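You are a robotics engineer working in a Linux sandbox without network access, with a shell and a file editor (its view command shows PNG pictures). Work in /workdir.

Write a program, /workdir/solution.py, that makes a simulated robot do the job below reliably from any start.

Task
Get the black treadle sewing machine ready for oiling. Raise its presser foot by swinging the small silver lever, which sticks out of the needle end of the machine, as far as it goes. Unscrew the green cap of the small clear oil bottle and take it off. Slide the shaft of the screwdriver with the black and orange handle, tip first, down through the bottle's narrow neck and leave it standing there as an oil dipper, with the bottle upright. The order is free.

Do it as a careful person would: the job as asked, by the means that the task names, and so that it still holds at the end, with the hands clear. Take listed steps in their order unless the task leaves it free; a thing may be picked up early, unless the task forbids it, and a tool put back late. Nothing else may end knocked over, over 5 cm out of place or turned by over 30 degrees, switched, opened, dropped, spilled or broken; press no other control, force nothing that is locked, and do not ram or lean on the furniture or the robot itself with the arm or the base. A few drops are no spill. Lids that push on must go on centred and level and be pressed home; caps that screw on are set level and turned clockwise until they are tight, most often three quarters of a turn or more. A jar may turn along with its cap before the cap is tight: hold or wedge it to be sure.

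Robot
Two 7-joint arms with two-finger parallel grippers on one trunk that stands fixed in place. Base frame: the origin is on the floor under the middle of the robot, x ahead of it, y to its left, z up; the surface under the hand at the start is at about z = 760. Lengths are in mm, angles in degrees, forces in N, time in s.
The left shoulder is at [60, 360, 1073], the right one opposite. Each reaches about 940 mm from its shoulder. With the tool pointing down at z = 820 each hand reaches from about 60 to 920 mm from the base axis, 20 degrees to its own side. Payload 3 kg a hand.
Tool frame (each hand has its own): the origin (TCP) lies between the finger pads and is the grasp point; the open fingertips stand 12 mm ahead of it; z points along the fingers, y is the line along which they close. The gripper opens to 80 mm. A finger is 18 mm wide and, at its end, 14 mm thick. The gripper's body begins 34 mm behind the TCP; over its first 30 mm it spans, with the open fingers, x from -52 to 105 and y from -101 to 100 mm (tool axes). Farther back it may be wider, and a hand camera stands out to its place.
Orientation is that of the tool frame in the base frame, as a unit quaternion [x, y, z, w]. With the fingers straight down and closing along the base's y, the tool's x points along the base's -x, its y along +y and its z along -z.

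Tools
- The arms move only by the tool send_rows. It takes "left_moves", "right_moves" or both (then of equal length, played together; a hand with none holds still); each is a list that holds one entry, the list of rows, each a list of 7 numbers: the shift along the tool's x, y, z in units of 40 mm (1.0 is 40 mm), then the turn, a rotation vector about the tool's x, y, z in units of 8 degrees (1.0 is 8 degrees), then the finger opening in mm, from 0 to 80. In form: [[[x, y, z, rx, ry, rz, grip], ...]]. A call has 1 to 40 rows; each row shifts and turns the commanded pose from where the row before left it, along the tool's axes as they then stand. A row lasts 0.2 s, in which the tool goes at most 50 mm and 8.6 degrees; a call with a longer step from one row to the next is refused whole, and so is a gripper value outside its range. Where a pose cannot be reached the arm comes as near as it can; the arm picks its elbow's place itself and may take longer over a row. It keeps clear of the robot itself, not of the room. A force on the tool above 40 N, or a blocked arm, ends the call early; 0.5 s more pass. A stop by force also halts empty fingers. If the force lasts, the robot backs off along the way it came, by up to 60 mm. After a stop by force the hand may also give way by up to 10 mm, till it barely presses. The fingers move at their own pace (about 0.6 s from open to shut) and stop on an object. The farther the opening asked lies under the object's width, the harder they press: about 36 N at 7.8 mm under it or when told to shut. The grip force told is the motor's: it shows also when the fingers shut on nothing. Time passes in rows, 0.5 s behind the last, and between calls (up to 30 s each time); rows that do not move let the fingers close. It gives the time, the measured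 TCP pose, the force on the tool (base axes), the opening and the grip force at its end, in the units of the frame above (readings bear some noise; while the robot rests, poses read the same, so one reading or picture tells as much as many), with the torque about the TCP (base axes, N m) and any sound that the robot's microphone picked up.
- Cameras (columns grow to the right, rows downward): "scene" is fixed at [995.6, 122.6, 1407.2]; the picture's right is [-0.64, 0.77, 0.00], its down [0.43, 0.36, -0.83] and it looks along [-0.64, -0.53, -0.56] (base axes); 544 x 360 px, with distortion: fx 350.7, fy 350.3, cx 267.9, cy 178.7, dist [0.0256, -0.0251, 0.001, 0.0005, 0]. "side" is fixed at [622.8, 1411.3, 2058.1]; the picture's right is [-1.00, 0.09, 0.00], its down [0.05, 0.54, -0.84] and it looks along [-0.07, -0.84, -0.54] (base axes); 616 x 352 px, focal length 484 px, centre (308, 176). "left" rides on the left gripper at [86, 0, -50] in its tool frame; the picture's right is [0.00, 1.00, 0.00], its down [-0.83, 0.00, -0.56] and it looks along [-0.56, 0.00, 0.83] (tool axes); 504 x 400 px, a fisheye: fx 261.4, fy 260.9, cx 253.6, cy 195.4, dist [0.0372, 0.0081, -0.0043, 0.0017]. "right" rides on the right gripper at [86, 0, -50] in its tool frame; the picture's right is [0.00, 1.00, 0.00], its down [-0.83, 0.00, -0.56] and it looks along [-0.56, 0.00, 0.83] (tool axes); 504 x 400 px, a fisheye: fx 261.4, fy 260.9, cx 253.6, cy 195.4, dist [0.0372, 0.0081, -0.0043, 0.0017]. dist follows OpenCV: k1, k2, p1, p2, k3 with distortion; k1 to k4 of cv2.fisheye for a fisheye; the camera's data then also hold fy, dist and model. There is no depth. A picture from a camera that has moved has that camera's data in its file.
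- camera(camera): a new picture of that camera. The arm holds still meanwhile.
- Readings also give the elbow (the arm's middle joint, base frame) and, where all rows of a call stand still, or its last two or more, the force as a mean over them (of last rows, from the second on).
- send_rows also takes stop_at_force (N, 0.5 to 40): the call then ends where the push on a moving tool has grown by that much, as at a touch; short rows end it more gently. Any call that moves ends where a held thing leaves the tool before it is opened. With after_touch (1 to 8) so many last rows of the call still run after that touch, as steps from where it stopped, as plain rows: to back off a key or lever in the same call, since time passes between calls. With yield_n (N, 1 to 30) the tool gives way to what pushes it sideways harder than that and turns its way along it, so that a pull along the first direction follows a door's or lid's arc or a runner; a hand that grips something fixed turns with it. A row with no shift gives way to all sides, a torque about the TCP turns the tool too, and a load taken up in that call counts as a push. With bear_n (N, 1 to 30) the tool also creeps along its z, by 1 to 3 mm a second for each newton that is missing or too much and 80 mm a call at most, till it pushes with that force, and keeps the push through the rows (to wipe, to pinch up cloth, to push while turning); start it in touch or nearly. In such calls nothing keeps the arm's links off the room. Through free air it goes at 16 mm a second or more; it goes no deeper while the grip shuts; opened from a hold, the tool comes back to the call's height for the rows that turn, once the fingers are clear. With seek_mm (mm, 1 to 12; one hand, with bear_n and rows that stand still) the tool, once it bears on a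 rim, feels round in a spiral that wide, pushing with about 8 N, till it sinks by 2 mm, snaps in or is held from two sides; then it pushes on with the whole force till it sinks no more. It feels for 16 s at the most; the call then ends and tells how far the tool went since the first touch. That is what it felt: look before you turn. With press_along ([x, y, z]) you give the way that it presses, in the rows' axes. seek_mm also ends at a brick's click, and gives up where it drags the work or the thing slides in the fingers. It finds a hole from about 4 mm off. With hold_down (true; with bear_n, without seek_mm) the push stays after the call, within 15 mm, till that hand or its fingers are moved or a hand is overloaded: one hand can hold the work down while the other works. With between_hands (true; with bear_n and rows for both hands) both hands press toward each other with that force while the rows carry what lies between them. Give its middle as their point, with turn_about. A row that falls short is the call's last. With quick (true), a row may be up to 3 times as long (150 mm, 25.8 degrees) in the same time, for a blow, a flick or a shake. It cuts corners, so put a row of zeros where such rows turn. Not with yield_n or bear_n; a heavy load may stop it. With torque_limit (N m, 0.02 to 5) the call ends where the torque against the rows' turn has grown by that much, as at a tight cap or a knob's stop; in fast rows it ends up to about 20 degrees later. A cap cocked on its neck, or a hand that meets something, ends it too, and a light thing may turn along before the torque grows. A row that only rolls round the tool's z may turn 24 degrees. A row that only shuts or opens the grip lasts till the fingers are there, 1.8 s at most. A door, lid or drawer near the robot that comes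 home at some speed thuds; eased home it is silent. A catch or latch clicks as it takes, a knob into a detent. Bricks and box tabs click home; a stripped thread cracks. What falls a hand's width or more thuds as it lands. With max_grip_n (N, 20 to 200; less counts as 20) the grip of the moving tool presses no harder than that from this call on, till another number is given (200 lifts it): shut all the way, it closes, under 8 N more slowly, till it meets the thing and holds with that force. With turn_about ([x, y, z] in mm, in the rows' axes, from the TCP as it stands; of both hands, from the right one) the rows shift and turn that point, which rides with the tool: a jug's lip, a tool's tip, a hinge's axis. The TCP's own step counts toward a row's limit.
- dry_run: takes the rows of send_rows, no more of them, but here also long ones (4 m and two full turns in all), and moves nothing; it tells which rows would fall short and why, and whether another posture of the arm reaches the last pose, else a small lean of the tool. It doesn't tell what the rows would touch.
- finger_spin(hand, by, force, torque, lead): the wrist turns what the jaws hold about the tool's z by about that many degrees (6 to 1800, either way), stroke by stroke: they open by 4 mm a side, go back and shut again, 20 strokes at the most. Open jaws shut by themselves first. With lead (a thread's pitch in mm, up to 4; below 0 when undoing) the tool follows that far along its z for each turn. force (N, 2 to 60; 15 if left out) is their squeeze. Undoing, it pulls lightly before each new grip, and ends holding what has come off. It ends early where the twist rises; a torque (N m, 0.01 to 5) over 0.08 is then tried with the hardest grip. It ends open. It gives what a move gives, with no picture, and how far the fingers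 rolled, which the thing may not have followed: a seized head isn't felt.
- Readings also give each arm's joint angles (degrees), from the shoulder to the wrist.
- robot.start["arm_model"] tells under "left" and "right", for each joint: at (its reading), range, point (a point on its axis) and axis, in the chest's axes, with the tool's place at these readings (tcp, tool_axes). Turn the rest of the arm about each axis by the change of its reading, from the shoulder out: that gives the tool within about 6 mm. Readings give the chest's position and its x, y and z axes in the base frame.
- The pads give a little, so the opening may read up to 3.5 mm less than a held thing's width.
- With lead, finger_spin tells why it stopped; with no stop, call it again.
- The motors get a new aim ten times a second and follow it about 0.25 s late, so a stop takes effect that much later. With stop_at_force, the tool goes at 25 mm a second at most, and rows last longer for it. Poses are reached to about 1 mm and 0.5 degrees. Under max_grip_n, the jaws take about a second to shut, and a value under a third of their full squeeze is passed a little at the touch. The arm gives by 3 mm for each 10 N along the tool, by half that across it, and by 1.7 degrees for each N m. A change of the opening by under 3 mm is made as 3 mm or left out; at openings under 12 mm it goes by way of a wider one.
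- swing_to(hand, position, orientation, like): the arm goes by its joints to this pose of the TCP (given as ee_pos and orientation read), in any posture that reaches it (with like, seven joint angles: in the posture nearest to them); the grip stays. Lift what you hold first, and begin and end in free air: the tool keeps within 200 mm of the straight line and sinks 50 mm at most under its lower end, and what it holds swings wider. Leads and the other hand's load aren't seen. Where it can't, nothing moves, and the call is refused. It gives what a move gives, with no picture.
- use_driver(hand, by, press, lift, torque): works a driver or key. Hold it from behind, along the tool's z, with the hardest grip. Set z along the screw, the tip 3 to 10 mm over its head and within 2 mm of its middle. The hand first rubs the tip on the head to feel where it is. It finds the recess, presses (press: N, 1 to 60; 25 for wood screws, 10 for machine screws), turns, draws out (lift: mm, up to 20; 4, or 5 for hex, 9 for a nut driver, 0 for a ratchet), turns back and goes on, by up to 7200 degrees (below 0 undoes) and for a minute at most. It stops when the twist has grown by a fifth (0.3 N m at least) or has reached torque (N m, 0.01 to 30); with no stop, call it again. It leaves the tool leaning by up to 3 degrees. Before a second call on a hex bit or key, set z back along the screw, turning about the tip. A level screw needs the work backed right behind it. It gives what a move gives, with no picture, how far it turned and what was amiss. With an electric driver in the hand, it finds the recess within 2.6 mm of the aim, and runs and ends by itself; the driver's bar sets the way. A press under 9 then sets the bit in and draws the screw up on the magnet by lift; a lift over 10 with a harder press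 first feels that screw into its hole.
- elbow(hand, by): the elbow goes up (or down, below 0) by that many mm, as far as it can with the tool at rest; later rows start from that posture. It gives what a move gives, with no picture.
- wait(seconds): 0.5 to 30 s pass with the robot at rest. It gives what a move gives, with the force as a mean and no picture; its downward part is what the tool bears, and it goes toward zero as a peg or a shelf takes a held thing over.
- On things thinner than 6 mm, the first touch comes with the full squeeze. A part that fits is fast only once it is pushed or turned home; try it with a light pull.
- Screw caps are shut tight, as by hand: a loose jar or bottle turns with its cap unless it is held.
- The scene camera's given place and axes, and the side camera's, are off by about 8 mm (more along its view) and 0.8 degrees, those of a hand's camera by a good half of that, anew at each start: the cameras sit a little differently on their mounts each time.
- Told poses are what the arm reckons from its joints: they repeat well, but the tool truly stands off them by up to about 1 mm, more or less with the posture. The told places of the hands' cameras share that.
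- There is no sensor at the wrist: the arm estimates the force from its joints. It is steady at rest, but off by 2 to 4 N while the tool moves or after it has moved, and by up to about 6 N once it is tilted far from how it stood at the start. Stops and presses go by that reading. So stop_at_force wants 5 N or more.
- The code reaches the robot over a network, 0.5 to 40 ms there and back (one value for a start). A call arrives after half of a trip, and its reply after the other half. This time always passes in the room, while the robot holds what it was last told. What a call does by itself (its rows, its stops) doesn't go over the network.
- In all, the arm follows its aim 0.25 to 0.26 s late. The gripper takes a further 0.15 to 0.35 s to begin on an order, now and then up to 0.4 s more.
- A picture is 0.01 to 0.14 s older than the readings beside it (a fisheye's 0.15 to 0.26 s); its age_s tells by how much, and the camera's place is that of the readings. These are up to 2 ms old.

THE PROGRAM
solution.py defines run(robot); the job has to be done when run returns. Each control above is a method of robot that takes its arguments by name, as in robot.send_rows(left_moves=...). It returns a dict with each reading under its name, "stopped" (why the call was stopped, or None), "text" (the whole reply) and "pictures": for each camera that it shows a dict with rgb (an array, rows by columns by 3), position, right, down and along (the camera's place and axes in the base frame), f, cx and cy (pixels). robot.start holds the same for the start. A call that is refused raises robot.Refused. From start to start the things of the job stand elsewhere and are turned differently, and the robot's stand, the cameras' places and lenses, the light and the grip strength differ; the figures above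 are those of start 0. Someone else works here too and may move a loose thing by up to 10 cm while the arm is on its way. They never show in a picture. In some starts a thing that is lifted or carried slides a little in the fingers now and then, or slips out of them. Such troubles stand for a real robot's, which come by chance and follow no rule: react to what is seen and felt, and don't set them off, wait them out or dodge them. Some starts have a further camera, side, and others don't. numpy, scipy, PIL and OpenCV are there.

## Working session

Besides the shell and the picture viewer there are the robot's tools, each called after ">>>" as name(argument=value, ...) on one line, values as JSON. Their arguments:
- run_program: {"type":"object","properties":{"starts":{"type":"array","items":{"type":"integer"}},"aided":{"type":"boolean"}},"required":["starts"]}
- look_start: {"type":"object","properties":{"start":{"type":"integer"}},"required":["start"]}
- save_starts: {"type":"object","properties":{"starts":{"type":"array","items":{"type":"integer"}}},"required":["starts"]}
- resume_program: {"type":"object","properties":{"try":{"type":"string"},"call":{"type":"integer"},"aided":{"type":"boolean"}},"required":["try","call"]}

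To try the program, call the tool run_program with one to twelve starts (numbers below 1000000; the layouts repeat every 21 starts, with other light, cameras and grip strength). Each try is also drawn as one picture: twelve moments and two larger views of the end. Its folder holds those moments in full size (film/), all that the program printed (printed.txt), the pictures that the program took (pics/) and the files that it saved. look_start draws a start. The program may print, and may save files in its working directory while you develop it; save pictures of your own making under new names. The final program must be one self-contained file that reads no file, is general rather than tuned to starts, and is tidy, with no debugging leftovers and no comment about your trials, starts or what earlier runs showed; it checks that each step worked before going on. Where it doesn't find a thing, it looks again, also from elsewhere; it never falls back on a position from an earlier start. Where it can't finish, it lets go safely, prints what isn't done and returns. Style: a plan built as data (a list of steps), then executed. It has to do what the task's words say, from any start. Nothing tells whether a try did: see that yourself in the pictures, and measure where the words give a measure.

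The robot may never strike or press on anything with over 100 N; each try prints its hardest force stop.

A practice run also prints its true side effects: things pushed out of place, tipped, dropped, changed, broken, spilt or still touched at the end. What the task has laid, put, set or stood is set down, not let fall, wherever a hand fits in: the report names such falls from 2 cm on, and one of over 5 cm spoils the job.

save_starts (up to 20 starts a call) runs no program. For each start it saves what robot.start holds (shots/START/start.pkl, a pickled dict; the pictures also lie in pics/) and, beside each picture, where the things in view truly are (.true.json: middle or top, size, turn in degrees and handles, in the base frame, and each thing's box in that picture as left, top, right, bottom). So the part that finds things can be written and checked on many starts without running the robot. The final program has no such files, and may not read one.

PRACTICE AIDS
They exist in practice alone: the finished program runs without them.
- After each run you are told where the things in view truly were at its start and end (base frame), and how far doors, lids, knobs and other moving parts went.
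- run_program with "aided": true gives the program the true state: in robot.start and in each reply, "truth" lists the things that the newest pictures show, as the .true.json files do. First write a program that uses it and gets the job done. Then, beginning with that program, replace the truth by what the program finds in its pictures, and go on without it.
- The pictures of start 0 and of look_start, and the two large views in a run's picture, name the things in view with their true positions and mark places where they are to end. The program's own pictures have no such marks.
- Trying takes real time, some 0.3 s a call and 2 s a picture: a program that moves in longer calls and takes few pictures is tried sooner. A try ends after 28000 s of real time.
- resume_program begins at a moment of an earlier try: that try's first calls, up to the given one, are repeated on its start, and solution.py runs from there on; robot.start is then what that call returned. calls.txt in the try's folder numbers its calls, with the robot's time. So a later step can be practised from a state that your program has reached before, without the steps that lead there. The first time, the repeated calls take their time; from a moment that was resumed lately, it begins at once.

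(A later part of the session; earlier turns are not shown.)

```bash
cd /workdir; mkdir -p dev view; cat > dev/tab.py <<'E'
import pickle,json,glob,numpy as np
for s in range(40):
    st=pickle.load(open(f'shots/{s}/start.pkl','rb'))
    T={}
    for f in glob.glob(f'shots/{s}/pics/*.true.json'):
        for t in json.load(open(f))['things']: T[t['name']]=t
    g=lambda n,k:T.get(n,{}).get(k)
    print(s,list(st['pictures']), 'L',st['left_ee_pos'],'R',st['right_ee_pos'],'chest',st['chest position'],'scene',st['pictures']['scene']['position'], st['pictures']['scene']['rgb'].shape,st['pictures']['left']['rgb'].shape,st['pictures']['left']['f'])
    print('    lever',g('treadle machine foot lever','pivot'),g('treadle machine foot lever','axis'),g('treadle machine foot lever','handles'),g('treadle machine foot lever','now'),g('treadle machine foot lever','shut_open'))
    print('    bottle',g('hair oil bottle','centre'),g('hair oil bottle','size'),g('hair oil bottle','yaw'),'cap',g('hair oil cap','size'),g('hair oil cap','foot_top_z'),'drv',g('cross screwdriver','centre'),g('cross screwdriver','yaw'),g('cross screwdriver','size'),'jar',g('tall plastic jar','centre'), [k for k in T if k not in ('treadle machine foot lever','hair oil bottle','hair oil cap','cross screwdriver','thread cop','tall plastic jar','treadle machine hand wheel','treadle machine stitch dial')])
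E
python3 dev/tab.py
```

```text
0 ['scene', 'right', 'left', 'side'] L [476.8, -90.2, 1137.2] R [307.5, -451.3, 1217.1] chest [0.1, -0.0, 1073.1] scene [ 995.6  122.6 1407.2] (360, 544, 3) (400, 504, 3) 261.4
    lever [642.0, -503.0, 874.0] [-0.71, -0.71, 0.0] [[602.0, -455.0, 890.0]] 0.0 [0.0, 50.0]
    bottle [477.0, -400.0, 835.0] [52.0, 50.0, 150.0] 34.0 cap [34.0, 34.0, 13.0] [901.0, 915.0] drv [692.0, -293.0, 775.0] 79.0 [204.0, 34.0, 31.0] jar [260.0, -571.0, 887.0] []
1 ['scene', 'right', 'left', 'side'] L [508.3, 392.8, 1173.6] R [630.8, -139.3, 1217.4] chest [-0.1, -0.0, 1073.1] scene [ 898.8 -415.1 1497.2] (360, 544, 3) (400, 504, 3) 261.4
    lever [892.0, 253.0, 874.0] [0.71, -0.71, 0.0] [[844.0, 213.0, 890.0]] 0.0 [0.0, 50.0]
    bottle [733.0, 175.0, 835.0] [52.0, 50.0, 150.0] -73.0 cap [34.0, 34.0, 13.0] [901.0, 915.0] drv [665.0, 276.0, 775.0] -163.0 [204.0, 34.0, 31.0] jar None ['tied bundle']
2 ['scene', 'right', 'left', 'side'] L [565.4, 170.5, 1166.9] R [573.0, -324.6, 1188.9] chest [-0.1, -0.0, 1073.0] scene [ 856.3  405.1 1528.7] (360, 544, 3) (400, 504, 3) 261.4
    lever [860.0, -152.0, 874.0] [0.0, -1.0, 0.0] [[797.0, -146.0, 890.0]] 0.0 [0.0, 50.0]
    bottle [666.0, -186.0, 835.0] [52.0, 50.0, 150.0] 40.0 cap [34.0, 34.0, 13.0] [901.0, 915.0] drv [726.0, 14.0, 775.0] 89.0 [204.0, 34.0, 31.0] jar [638.0, -470.0, 887.0] ['treadle machine needle bar']
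3 ['scene', 'right', 'left', 'side'] L [618.8, 125.4, 1149.4] R [551.3, -326.5, 1200.0] chest [-0.0, -0.1, 1073.1] scene [ 841.8  310.5 1594.5] (360, 544, 3) (400, 504, 3) 261.4
    lever [860.0, -152.0, 874.0] [0.0, -1.0, 0.0] [[797.0, -146.0, 890.0]] 0.0 [0.0, 50.0]
    bottle [694.0, -85.0, 835.0] [52.0, 50.0, 150.0] -161.0 cap [34.0, 34.0, 13.0] [901.0, 915.0] drv [634.0, 27.0, 775.0] -156.0 [204.0, 34.0, 31.0] jar [638.0, -470.0, 887.0] ['tied bundle']
4 ['scene', 'right', 'left', 'side'] L [538.2, -31.5, 1179.9] R [360.0, -494.5, 1163.4] chest [-0.1, 0.1, 1073.1] scene [1135.3  -62.7 1452.6] (360, 544, 3) (400, 504, 3) 261.4
    lever [713.0, -433.0, 874.0] [-0.71, -0.71, 0.0] [[673.0, -384.0, 890.0]] 0.0 [0.0, 50.0]
    bottle [503.0, -406.0, 835.0] [52.0, 50.0, 150.0] -47.0 cap [34.0, 34.0, 13.0] [901.0, 915.0] drv [670.0, -179.0, 775.0] -86.0 [204.0, 34.0, 31.0] jar [331.0, -500.0, 887.0] []
5 ['scene', 'right', 'left', 'side'] L [598.6, 346.6, 1189.5] R [553.5, -82.4, 1213.3] chest [-0.2, 0.1, 1073.1] scene [1020.9 -712.2 1588.5] (360, 544, 3) (400, 504, 3) 261.4
    lever [892.0, 253.0, 874.0] [0.71, -0.71, 0.0] [[843.0, 213.0, 890.0]] 0.0 [0.0, 50.0]
    bottle [737.0, 50.0, 835.0] [52.0, 50.0, 150.0] -48.0 cap [34.0, 34.0, 13.0] [901.0, 915.0] drv [662.0, 172.0, 775.0] 38.0 [204.0, 34.0, 31.0] jar None ['shoulder bag', 'tied bundle', 'treadle machine needle bar']
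6 ['scene', 'right', 'left', 'side'] L [335.2, 29.5, 1132.2] R [442.8, -386.2, 1141.1] chest [0.1, 0.1, 1072.9] scene [ 851.2  232.  1623.7] (360, 544, 3) (400, 504, 3) 261.4
    lever [860.0, -252.0, 874.0] [0.0, -1.0, 0.0] [[797.0, -246.0, 890.0]] 0.0 [0.0, 50.0]
    bottle [682.0, -416.0, 835.0] [52.0, 50.0, 150.0] -112.0 cap [34.0, 34.0, 13.0] [901.0, 915.0] drv [731.0, -113.0, 775.0] -149.0 [204.0, 34.0, 31.0] jar [638.0, -570.0, 887.0] []
7 ['scene', 'right', 'left', 'side'] L [540.5, 28.5, 1134.3] R [539.7, -362.1, 1144.3] chest [-0.2, -0.1, 1072.9] scene [ 661.6  397.7 1566. ] (360, 544, 3) (400, 504, 3) 261.4
    lever [860.0, -152.0, 874.0] [0.0, -1.0, 0.0] [[797.0, -146.0, 890.0]] 0.0 [0.0, 50.0]
    bottle [633.0, -295.0, 835.0] [52.0, 50.0, 150.0] -53.0 cap [34.0, 34.0, 13.0] [901.0, 915.0] drv [670.0, 39.0, 775.0] 41.0 [204.0, 34.0, 31.0] jar [638.0, -470.0, 887.0] []
8 ['scene', 'right', 'left', 'side'] L [475.7, 96.7, 1229.6] R [463.4, -348.7, 1165.0] chest [0.3, -0.1, 1073.3] scene [ 766.6  472.  1468. ] (360, 544, 3) (400, 504, 3) 261.4
    lever [860.0, -152.0, 874.0] [0.0, -1.0, 0.0] [[797.0, -146.0, 890.0]] 0.0 [0.0, 50.0]
    bottle [612.0, -285.0, 835.0] [52.0, 50.0, 150.0] -30.0 cap [34.0, 34.0, 13.0] [901.0, 915.0] drv [650.0, -29.0, 775.0] 109.0 [204.0, 34.0, 31.0] jar [638.0, -470.0, 887.0] []
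9 ['scene', 'right', 'left', 'side'] L [496.6, 395.4, 1139.2] R [624.5, -91.3, 1224.5] chest [0.1, 0.1, 1073.0] scene [1075.7 -121.  1612.7] (360, 544, 3) (400, 504, 3) 261.4
    lever [928.0, 289.0, 874.0] [0.71, -0.71, 0.0] [[879.0, 249.0, 890.0]] 0.0 [0.0, 50.0]
    bottle [764.0, 96.0, 835.0] [52.0, 50.0, 150.0] 32.0 cap [34.0, 34.0, 13.0] [901.0, 915.0] drv [793.0, 301.0, 775.0] 170.0 [204.0, 34.0, 31.0] jar None ['tied bundle', 'red sash']
10 ['scene', 'right', 'left', 'side'] L [588.3, 113.3, 1181.5] R [565.6, -344.0, 1230.4] chest [-0.1, -0.0, 1073.0] scene [ 294.1 -597.4 1498.5] (360, 544, 3) (400, 504, 3) 261.4
    lever [860.0, -152.0, 874.0] [0.0, -1.0, 0.0] [[797.0, -146.0, 890.0]] 0.0 [0.0, 50.0]
    bottle [689.0, -144.0, 835.0] [52.0, 50.0, 150.0] -111.0 cap [34.0, 34.0, 13.0] [901.0, 915.0] drv [647.0, 19.0, 775.0] -114.0 [204.0, 34.0, 31.0] jar [638.0, -470.0, 887.0] []
11 ['scene', 'right', 'left', 'side'] L [628.9, 100.6, 1210.3] R [375.0, -352.1, 1146.5] chest [-0.0, -0.2, 1072.8] scene [ 409.7 -770.2 1416.1] (360, 544, 3) (400, 504, 3) 261.4
    lever [860.0, -152.0, 874.0] [0.0, -1.0, 0.0] [[797.0, -146.0, 890.0]] 0.0 [0.0, 50.0]
    bottle [637.0, -327.0, 835.0] [52.0, 50.0, 150.0] -124.0 cap [34.0, 34.0, 13.0] [901.0, 915.0] drv [640.0, -31.0, 775.0] 68.0 [204.0, 34.0, 31.0] jar [638.0, -470.0, 887.0] []
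12 ['scene', 'right', 'left', 'side'] L [483.4, -43.8, 1183.7] R [415.2, -442.7, 1150.2] chest [-0.0, 0.0, 1073.1] scene [ 984.5 -145.3 1604.6] (360, 544, 3) (400, 504, 3) 261.4
    lever [713.0, -433.0, 874.0] [-0.71, -0.71, 0.0] [[673.0, -384.0, 890.0]] 0.0 [0.0, 50.0]
    bottle [515.0, -361.0, 835.0] [52.0, 50.0, 150.0] -22.0 cap [34.0, 34.0, 13.0] [901.0, 915.0] drv [720.0, -283.0, 775.0] 73.0 [204.0, 34.0, 31.0] jar [331.0, -500.0, 887.0] []
13 ['scene', 'right', 'left', 'side'] L [642.6, 104.8, 1149.1] R [561.9, -386.4, 1198.2] chest [-0.1, -0.1, 1073.0] scene [ 141.2 -563.8 1461.3] (360, 544, 3) (400, 504, 3) 261.4
    lever [860.0, -152.0, 874.0] [0.0, -1.0, 0.0] [[797.0, -146.0, 890.0]] 0.0 [0.0, 50.0]
    bottle [653.0, -80.0, 835.0] [52.0, 50.0, 150.0] -149.0 cap [34.0, 34.0, 13.0] [901.0, 915.0] drv [774.0, -29.0, 775.0] 91.0 [204.0, 34.0, 31.0] jar [638.0, -470.0, 887.0] []
14 ['scene', 'right', 'left', 'side'] L [628.3, 109.9, 1163.6] R [534.0, -403.4, 1161.6] chest [-0.1, -0.0, 1073.0] scene [ 859.3  319.8 1605.2] (360, 544, 3) (400, 504, 3) 261.4
    lever [860.0, -152.0, 874.0] [0.0, -1.0, 0.0] [[797.0, -146.0, 890.0]] 0.0 [0.0, 50.0]
    bottle [596.0, -302.0, 835.0] [52.0, 50.0, 150.0] 119.0 cap [34.0, 34.0, 13.0] [901.0, 915.0] drv [715.0, 55.0, 775.0] 2.0 [204.0, 34.0, 31.0] jar [638.0, -470.0, 887.0] []
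15 ['scene', 'right', 'left', 'side'] L [548.4, 329.5, 1136.2] R [649.4, -225.0, 1130.9] chest [0.0, -0.0, 1073.0] scene [-224.2 1150.7 1818. ] (360, 544, 3) (400, 504, 3) 261.4
    lever [810.0, 98.0, 874.0] [0.0, -1.0, 0.0] [[747.0, 104.0, 890.0]] 0.0 [0.0, 50.0]
    bottle [582.0, -56.0, 835.0] [52.0, 50.0, 150.0] -176.0 cap [34.0, 34.0, 13.0] [901.0, 915.0] drv [679.0, 310.0, 775.0] 12.0 [204.0, 34.0, 31.0] jar [588.0, -220.0, 887.0] []
16 ['scene', 'right', 'left', 'side'] L [654.6, 97.2, 1140.8] R [525.4, -431.1, 1155.6] chest [0.0, 0.1, 1073.0] scene [ 961.9  105.7 1619.7] (360, 544, 3) (400, 504, 3) 261.4
    lever [860.0, -152.0, 874.0] [0.0, -1.0, 0.0] [[797.0, -146.0, 890.0]] 0.0 [0.0, 50.0]
    bottle [655.0, -216.0, 835.0] [52.0, 50.0, 150.0] 41.0 cap [34.0, 34.0, 13.0] [901.0, 915.0] drv [727.0, -55.0, 775.0] 134.0 [204.0, 34.0, 31.0] jar [638.0, -470.0, 887.0] []
17 ['scene', 'right', 'left', 'side'] L [411.9, 382.8, 1220.8] R [485.2, -11.3, 1192.2] chest [-0.0, 0.0, 1072.9] scene [ 721.1  787.3 1494.1] (360, 544, 3) (400, 504, 3) 261.4
    lever [810.0, 198.0, 874.0] [0.0, -1.0, 0.0] [[747.0, 204.0, 890.0]] 0.0 [0.0, 50.0]
    bottle [645.0, 174.0, 835.0] [52.0, 50.0, 150.0] -143.0 cap [34.0, 34.0, 13.0] [901.0, 915.0] drv [687.0, 323.0, 775.0] 25.0 [204.0, 34.0, 31.0] jar [588.0, -120.0, 887.0] []
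18 ['scene', 'right', 'left', 'side'] L [540.8, 41.4, 1131.1] R [541.6, -336.5, 1163.5] chest [-0.1, 0.1, 1073.2] scene [ 969.4  741.9 1514.1] (360, 544, 3) (400, 504, 3) 261.4
    lever [860.0, -152.0, 874.0] [0.0, -1.0, 0.0] [[797.0, -146.0, 890.0]] 0.0 [0.0, 50.0]
    bottle [700.0, -252.0, 835.0] [52.0, 50.0, 150.0] -19.0 cap [34.0, 34.0, 13.0] [901.0, 915.0] drv [730.0, -60.0, 775.0] -33.0 [204.0, 34.0, 31.0] jar [638.0, -470.0, 887.0] []
19 ['scene', 'right', 'left', 'side'] L [611.6, 254.7, 1204.0] R [602.5, -286.4, 1169.2] chest [0.0, 0.0, 1073.0] scene [ 273.2  511.3 1455.6] (360, 544, 3) (400, 504, 3) 261.4
    lever [860.0, -152.0, 874.0] [0.0, -1.0, 0.0] [[797.0, -146.0, 890.0]] 0.0 [0.0, 50.0]
    bottle [673.0, -13.0, 835.0] [52.0, 50.0, 150.0] -122.0 cap [34.0, 34.0, 13.0] [901.0, 915.0] drv [600.0, 0.0, 775.0] -90.0 [204.0, 34.0, 31.0] jar [638.0, -470.0, 887.0] ['treadle machine needle bar']
20 ['scene', 'right', 'left', 'side'] L [424.3, 313.3, 1214.0] R [552.3, -30.6, 1153.4] chest [0.1, 0.1, 1072.9] scene [ 794.6  774.  1516.4] (360, 544, 3) (400, 504, 3) 261.4
    lever [860.0, 248.0, 874.0] [0.0, -1.0, 0.0] [[797.0, 254.0, 890.0]] 0.0 [0.0, 50.0]
    bottle [615.0, 189.0, 835.0] [52.0, 50.0, 150.0] 166.0 cap [34.0, 34.0, 13.0] [901.0, 915.0] drv [706.0, 401.0, 775.0] 141.0 [204.0, 34.0, 31.0] jar [638.0, -70.0, 887.0] []
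21 ['scene', 'right', 'left', 'side'] L [570.6, -24.8, 1152.7] R [435.6, -483.8, 1171.5] chest [-0.0, 0.2, 1072.9] scene [ 976.5  -98.3 1587.6] (360, 544, 3) (400, 504, 3) 261.4
    lever [642.0, -503.0, 874.0] [-0.71, -0.71, 0.0] [[602.0, -455.0, 890.0]] 0.0 [0.0, 50.0]
    bottle [477.0, -400.0, 835.0] [52.0, 50.0, 150.0] 34.0 cap [34.0, 34.0, 13.0] [901.0, 915.0] drv [692.0, -293.0, 775.0] 79.0 [204.0, 34.0, 31.0] jar [261.0, -571.0, 887.0] ['treadle machine needle bar', 'shoulder bag']
22 ['scene', 'right', 'left', 'side'] L [504.3, 447.3, 1148.4] R [596.8, -40.8, 1129.1] chest [-0.0, -0.1, 1072.9] scene [ 951.5 -236.7 1463.8] (360, 544, 3) (400, 504, 3) 261.4
    lever [892.0, 253.0, 874.0] [0.71, -0.71, 0.0] [[844.0, 213.0, 890.0]] 0.0 [0.0, 50.0]
    bottle [733.0, 175.0, 835.0] [52.0, 50.0, 150.0] -73.0 cap [34.0, 34.0, 13.0] [901.0, 915.0] drv [665.0, 276.0, 775.0] -163.0 [204.0, 34.0, 31.0] jar None ['tied bundle', 'red sash']
23 ['scene', 'right', 'left', 'side'] L [546.2, 75.2, 1184.8] R [492.8, -264.8, 1137.6] chest [-0.1, -0.0, 1072.9] scene [ 490.3  513.4 1443.3] (360, 544, 3) (400, 504, 3) 261.4
    lever [860.0, -152.0, 874.0] [0.0, -1.0, 0.0] [[797.0, -146.0, 890.0]] 0.0 [0.0, 50.0]
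    bottle [666.0, -186.0, 835.0] [52.0, 50.0, 150.0] 40.0 cap [34.0, 34.0, 13.0] [901.0, 915.0] drv [726.0, 14.0, 775.0] 89.0 [204.0, 34.0, 31.0] jar [638.0, -470.0, 887.0] ['treadle machine needle bar']
24 ['scene', 'right', 'left', 'side'] L [653.9, 188.5, 1194.6] R [627.1, -301.6, 1174.1] chest [0.0, 0.0, 1073.0] scene [ 867.2  302.7 1620.7] (360, 544, 3) (400, 504, 3) 261.4
    lever [860.0, -152.0, 874.0] [0.0, -1.0, 0.0] [[797.0, -146.0, 890.0]] 0.0 [0.0, 50.0]
    bottle [694.0, -85.0, 835.0] [52.0, 50.0, 150.0] -161.0 cap [34.0, 34.0, 13.0] [901.0, 915.0] drv [634.0, 27.0, 775.0] -156.0 [204.0, 34.0, 31.0] jar [638.0, -470.0, 887.0] ['treadle machine needle bar']
25 ['scene', 'right', 'left', 'side'] L [479.2, -72.9, 1214.4] R [398.6, -460.0, 1198.1] chest [-0.1, -0.0, 1073.1] scene [1090.3   41.7 1444. ] (360, 544, 3) (400, 504, 3) 261.4
    lever [713.0, -433.0, 874.0] [-0.71, -0.71, 0.0] [[673.0, -384.0, 890.0]] 0.0 [0.0, 50.0]
    bottle [503.0, -406.0, 835.0] [52.0, 50.0, 150.0] -47.0 cap [34.0, 34.0, 13.0] [901.0, 915.0] drv [670.0, -179.0, 775.0] -86.0 [204.0, 34.0, 31.0] jar [331.0, -500.0, 887.0] []
26 ['scene', 'right', 'left', 'side'] L [507.0, 284.8, 1169.9] R [635.2, -132.8, 1146.7] chest [0.1, -0.1, 1073.0] scene [ 899.1 -381.8 1476.8] (360, 544, 3) (400, 504, 3) 261.4
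    lever [892.0, 253.0, 874.0] [0.71, -0.71, 0.0] [[843.0, 213.0, 890.0]] 0.0 [0.0, 50.0]
    bottle [737.0, 50.0, 835.0] [52.0, 50.0, 150.0] -48.0 cap [34.0, 34.0, 13.0] [901.0, 915.0] drv [662.0, 172.0, 775.0] 38.0 [204.0, 34.0, 31.0] jar [960.0, -128.0, 887.0] ['tied bundle']
27 ['scene', 'right', 'left', 'side'] L [485.5, -11.8, 1197.1] R [412.9, -409.3, 1181.3] chest [0.1, 0.1, 1073.0] scene [ 769.5  376.  1446.6] (360, 544, 3) (400, 504, 3) 261.4
    lever [860.0, -252.0, 874.0] [0.0, -1.0, 0.0] [[797.0, -246.0, 890.0]] 0.0 [0.0, 50.0]
    bottle [682.0, -416.0, 835.0] [52.0, 50.0, 150.0] -112.0 cap [34.0, 34.0, 13.0] [901.0, 915.0] drv [731.0, -113.0, 775.0] -149.0 [204.0, 34.0, 31.0] jar [638.0, -570.0, 887.0] []
28 ['scene', 'right', 'left', 'side'] L [638.5, 33.7, 1122.4] R [522.0, -431.9, 1185.2] chest [-0.1, -0.1, 1072.9] scene [ 957.9  275.  1568.1] (360, 544, 3) (400, 504, 3) 261.4
    lever [860.0, -152.0, 874.0] [0.0, -1.0, 0.0] [[797.0, -146.0, 890.0]] 0.0 [0.0, 50.0]
    bottle [633.0, -295.0, 835.0] [52.0, 50.0, 150.0] -53.0 cap [34.0, 34.0, 13.0] [901.0, 915.0] drv [670.0, 39.0, 775.0] 41.0 [204.0, 34.0, 31.0] jar [638.0, -470.0, 887.0] ['treadle machine needle bar']
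29 ['scene', 'right', 'left', 'side'] L [332.1, 51.7, 1122.9] R [523.4, -357.8, 1196.1] chest [-0.1, -0.0, 1073.0] scene [ 483.8  496.9 1427.7] (360, 544, 3) (400, 504, 3) 261.4
    lever [860.0, -152.0, 874.0] [0.0, -1.0, 0.0] [[797.0, -146.0, 890.0]] 0.0 [0.0, 50.0]
    bottle [612.0, -285.0, 835.0] [52.0, 50.0, 150.0] -30.0 cap [34.0, 34.0, 13.0] [901.0, 915.0] drv [650.0, -29.0, 775.0] 109.0 [204.0, 34.0, 31.0] jar [638.0, -470.0, 887.0] []
30 ['scene', 'right', 'left', 'side'] L [448.7, 382.3, 1208.5] R [540.3, -124.9, 1173.8] chest [0.2, 0.0, 1072.8] scene [ 878.9 -431.3 1451.9] (360, 544, 3) (400, 504, 3) 261.4
    lever [928.0, 289.0, 874.0] [0.71, -0.71, 0.0] [[879.0, 249.0, 890.0]] 0.0 [0.0, 50.0]
    bottle [764.0, 96.0, 835.0] [52.0, 50.0, 150.0] 32.0 cap [34.0, 34.0, 13.0] [901.0, 915.0] drv [793.0, 301.0, 775.0] 170.0 [204.0, 34.0, 31.0] jar None []
31 ['scene', 'right', 'left', 'side'] L [638.3, 170.4, 1147.2] R [486.1, -248.6, 1138.9] chest [-0.1, 0.1, 1072.8] scene [ 742.4  532.9 1438.4] (360, 544, 3) (400, 504, 3) 261.4
    lever [860.0, -152.0, 874.0] [0.0, -1.0, 0.0] [[797.0, -146.0, 890.0]] 0.0 [0.0, 50.0]
    bottle [689.0, -144.0, 835.0] [52.0, 50.0, 150.0] -111.0 cap [34.0, 34.0, 13.0] [901.0, 915.0] drv [647.0, 19.0, 775.0] -114.0 [204.0, 34.0, 31.0] jar [638.0, -470.0, 887.0] ['tied bundle']
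32 ['scene', 'right', 'left', 'side'] L [606.0, 39.3, 1124.8] R [389.5, -334.0, 1142.1] chest [-0.3, 0.0, 1072.9] scene [ 846.5  467.  1371.8] (360, 544, 3) (400, 504, 3) 261.4
    lever [860.0, -152.0, 874.0] [0.0, -1.0, 0.0] [[797.0, -146.0, 890.0]] 0.0 [0.0, 50.0]
    bottle [637.0, -327.0, 835.0] [52.0, 50.0, 150.0] -124.0 cap [34.0, 34.0, 13.0] [901.0, 915.0] drv [640.0, -31.0, 775.0] 68.0 [204.0, 34.0, 31.0] jar [638.0, -470.0, 887.0] ['treadle machine needle bar']
33 ['scene', 'right', 'left', 'side'] L [477.2, -88.1, 1160.8] R [407.7, -466.5, 1130.7] chest [0.0, -0.0, 1073.1] scene [1271.7  308.8 1596.9] (360, 544, 3) (400, 504, 3) 261.4
    lever [713.0, -433.0, 874.0] [-0.71, -0.71, 0.0] [[673.0, -384.0, 890.0]] 0.0 [0.0, 50.0]
    bottle [515.0, -361.0, 835.0] [52.0, 50.0, 150.0] -22.0 cap [34.0, 34.0, 13.0] [901.0, 915.0] drv [720.0, -283.0, 775.0] 73.0 [204.0, 34.0, 31.0] jar [331.0, -500.0, 887.0] []
34 ['scene', 'right', 'left', 'side'] L [609.3, 197.2, 1140.5] R [464.0, -308.0, 1180.9] chest [-0.1, -0.1, 1073.0] scene [ 856.7  581.9 1907.4] (360, 544, 3) (400, 504, 3) 261.4
    lever [860.0, -152.0, 874.0] [0.0, -1.0, 0.0] [[797.0, -146.0, 890.0]] 0.0 [0.0, 50.0]
    bottle [653.0, -80.0, 835.0] [52.0, 50.0, 150.0] -148.0 cap [34.0, 34.0, 13.0] [901.0, 915.0] drv [774.0, -29.0, 775.0] 91.0 [204.0, 34.0, 31.0] jar [638.0, -470.0, 887.0] ['tied bundle', 'red sash']
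35 ['scene', 'right', 'left', 'side'] L [622.5, 140.5, 1190.6] R [527.5, -367.6, 1224.9] chest [0.2, 0.0, 1073.0] scene [ 467.1  876.6 1561.7] (360, 544, 3) (400, 504, 3) 261.4
    lever [860.0, -152.0, 874.0] [0.0, -1.0, 0.0] [[797.0, -146.0, 890.0]] 0.0 [0.0, 50.0]
    bottle [596.0, -302.0, 835.0] [52.0, 50.0, 150.0] 119.0 cap [34.0, 34.0, 13.0] [901.0, 915.0] drv [715.0, 55.0, 775.0] 2.0 [204.0, 34.0, 31.0] jar [638.0, -470.0, 887.0] []
36 ['scene', 'right', 'left', 'side'] L [589.2, 335.6, 1182.8] R [630.6, -196.4, 1184.8] chest [-0.1, -0.0, 1072.9] scene [ 351.6  636.2 1553.6] (360, 544, 3) (400, 504, 3) 261.4
    lever [810.0, 98.0, 874.0] [0.0, -1.0, 0.0] [[747.0, 104.0, 890.0]] 0.0 [0.0, 50.0]
    bottle [582.0, -56.0, 835.0] [52.0, 50.0, 150.0] -176.0 cap [34.0, 34.0, 13.0] [901.0, 915.0] drv [679.0, 310.0, 775.0] 12.0 [204.0, 34.0, 31.0] jar [588.0, -220.0, 887.0] []
37 ['scene', 'right', 'left', 'side'] L [580.4, 161.8, 1199.7] R [467.7, -308.5, 1132.7] chest [0.0, -0.1, 1073.0] scene [ 899.   441.4 1463.5] (360, 544, 3) (400, 504, 3) 261.4
    lever [860.0, -152.0, 874.0] [0.0, -1.0, 0.0] [[797.0, -146.0, 890.0]] 0.0 [0.0, 50.0]
    bottle [655.0, -216.0, 835.0] [52.0, 50.0, 150.0] 41.0 cap [34.0, 34.0, 13.0] [901.0, 915.0] drv [727.0, -55.0, 775.0] 134.0 [204.0, 34.0, 31.0] jar [638.0, -470.0, 887.0] []
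38 ['scene', 'right', 'left', 'side'] L [520.4, 394.3, 1205.0] R [485.3, -13.4, 1124.1] chest [0.1, 0.0, 1073.1] scene [ 825.8  610.9 1569.5] (360, 544, 3) (400, 504, 3) 261.4
    lever [810.0, 198.0, 874.0] [0.0, -1.0, 0.0] [[747.0, 204.0, 890.0]] 0.0 [0.0, 50.0]
    bottle [645.0, 174.0, 835.0] [52.0, 50.0, 150.0] -143.0 cap [34.0, 34.0, 13.0] [901.0, 915.0] drv [687.0, 323.0, 775.0] 25.0 [204.0, 34.0, 31.0] jar [588.0, -120.0, 887.0] []
39 ['scene', 'right', 'left', 'side'] L [641.8, 135.6, 1121.9] R [483.9, -424.4, 1162.5] chest [-0.0, 0.1, 1073.0] scene [-156.6 1419.4 2057.5] (360, 544, 3) (400, 504, 3) 261.4
    lever [860.0, -152.0, 874.0] [0.0, -1.0, 0.0] [[797.0, -146.0, 890.0]] 0.0 [0.0, 50.0]
    bottle [700.0, -252.0, 835.0] [52.0, 50.0, 150.0] -19.0 cap [34.0, 34.0, 13.0] [901.0, 915.0] drv [730.0, -60.0, 775.0] -32.0 [204.0, 34.0, 31.0] jar [638.0, -470.0, 887.0] ['tied bundle']
```

```bash
cd /workdir; cat > dev/mont.py <<'E'
import sys,cv2,numpy as np
def mont(ims,cols,scale=1.0,labels=None):
    ims=[cv2.resize(i,None,fx=scale,fy=scale,interpolation=cv2.INTER_CUBIC if scale>1 else cv2.INTER_AREA) for i in ims]
    h=max(i.shape[0] for i in ims);w=max(i.shape[1] for i in ims)
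    rows=(len(ims)+cols-1)//cols
    o=np.zeros((rows*h,cols*w,3),np.uint8)
    for k,i in enumerate(ims):
        y,x=k//cols*h,k%cols*w
        o[y:y+i.shape[0],x:x+i.shape[1]]=i
        if labels: cv2.putText(o,str(labels[k]),(x+3,y+15),0,0.5,(0,255,255),1)
    return o
if __name__=='__main__':
    out,cols,scale=sys.argv[1],int(sys.argv[2]),float(sys.argv[3])
    fs=sys.argv[4:]
    cv2.imwrite(out,mont([cv2.imread(f) for f in fs],cols,scale,[f[-28:] for f in fs]))
E
python3 dev/mont.py view/a.png 2 2 shots/0/pics/000_{scene,right,left,side}.png;  python3 dev/mont.py view/b.png 3 1 shots/{1..12}/pics/000_scene.png; python3 dev/mont.py view/c.png 4 1 shots/{1..12}/pics/000_right.png
```

```text
(no output)
```

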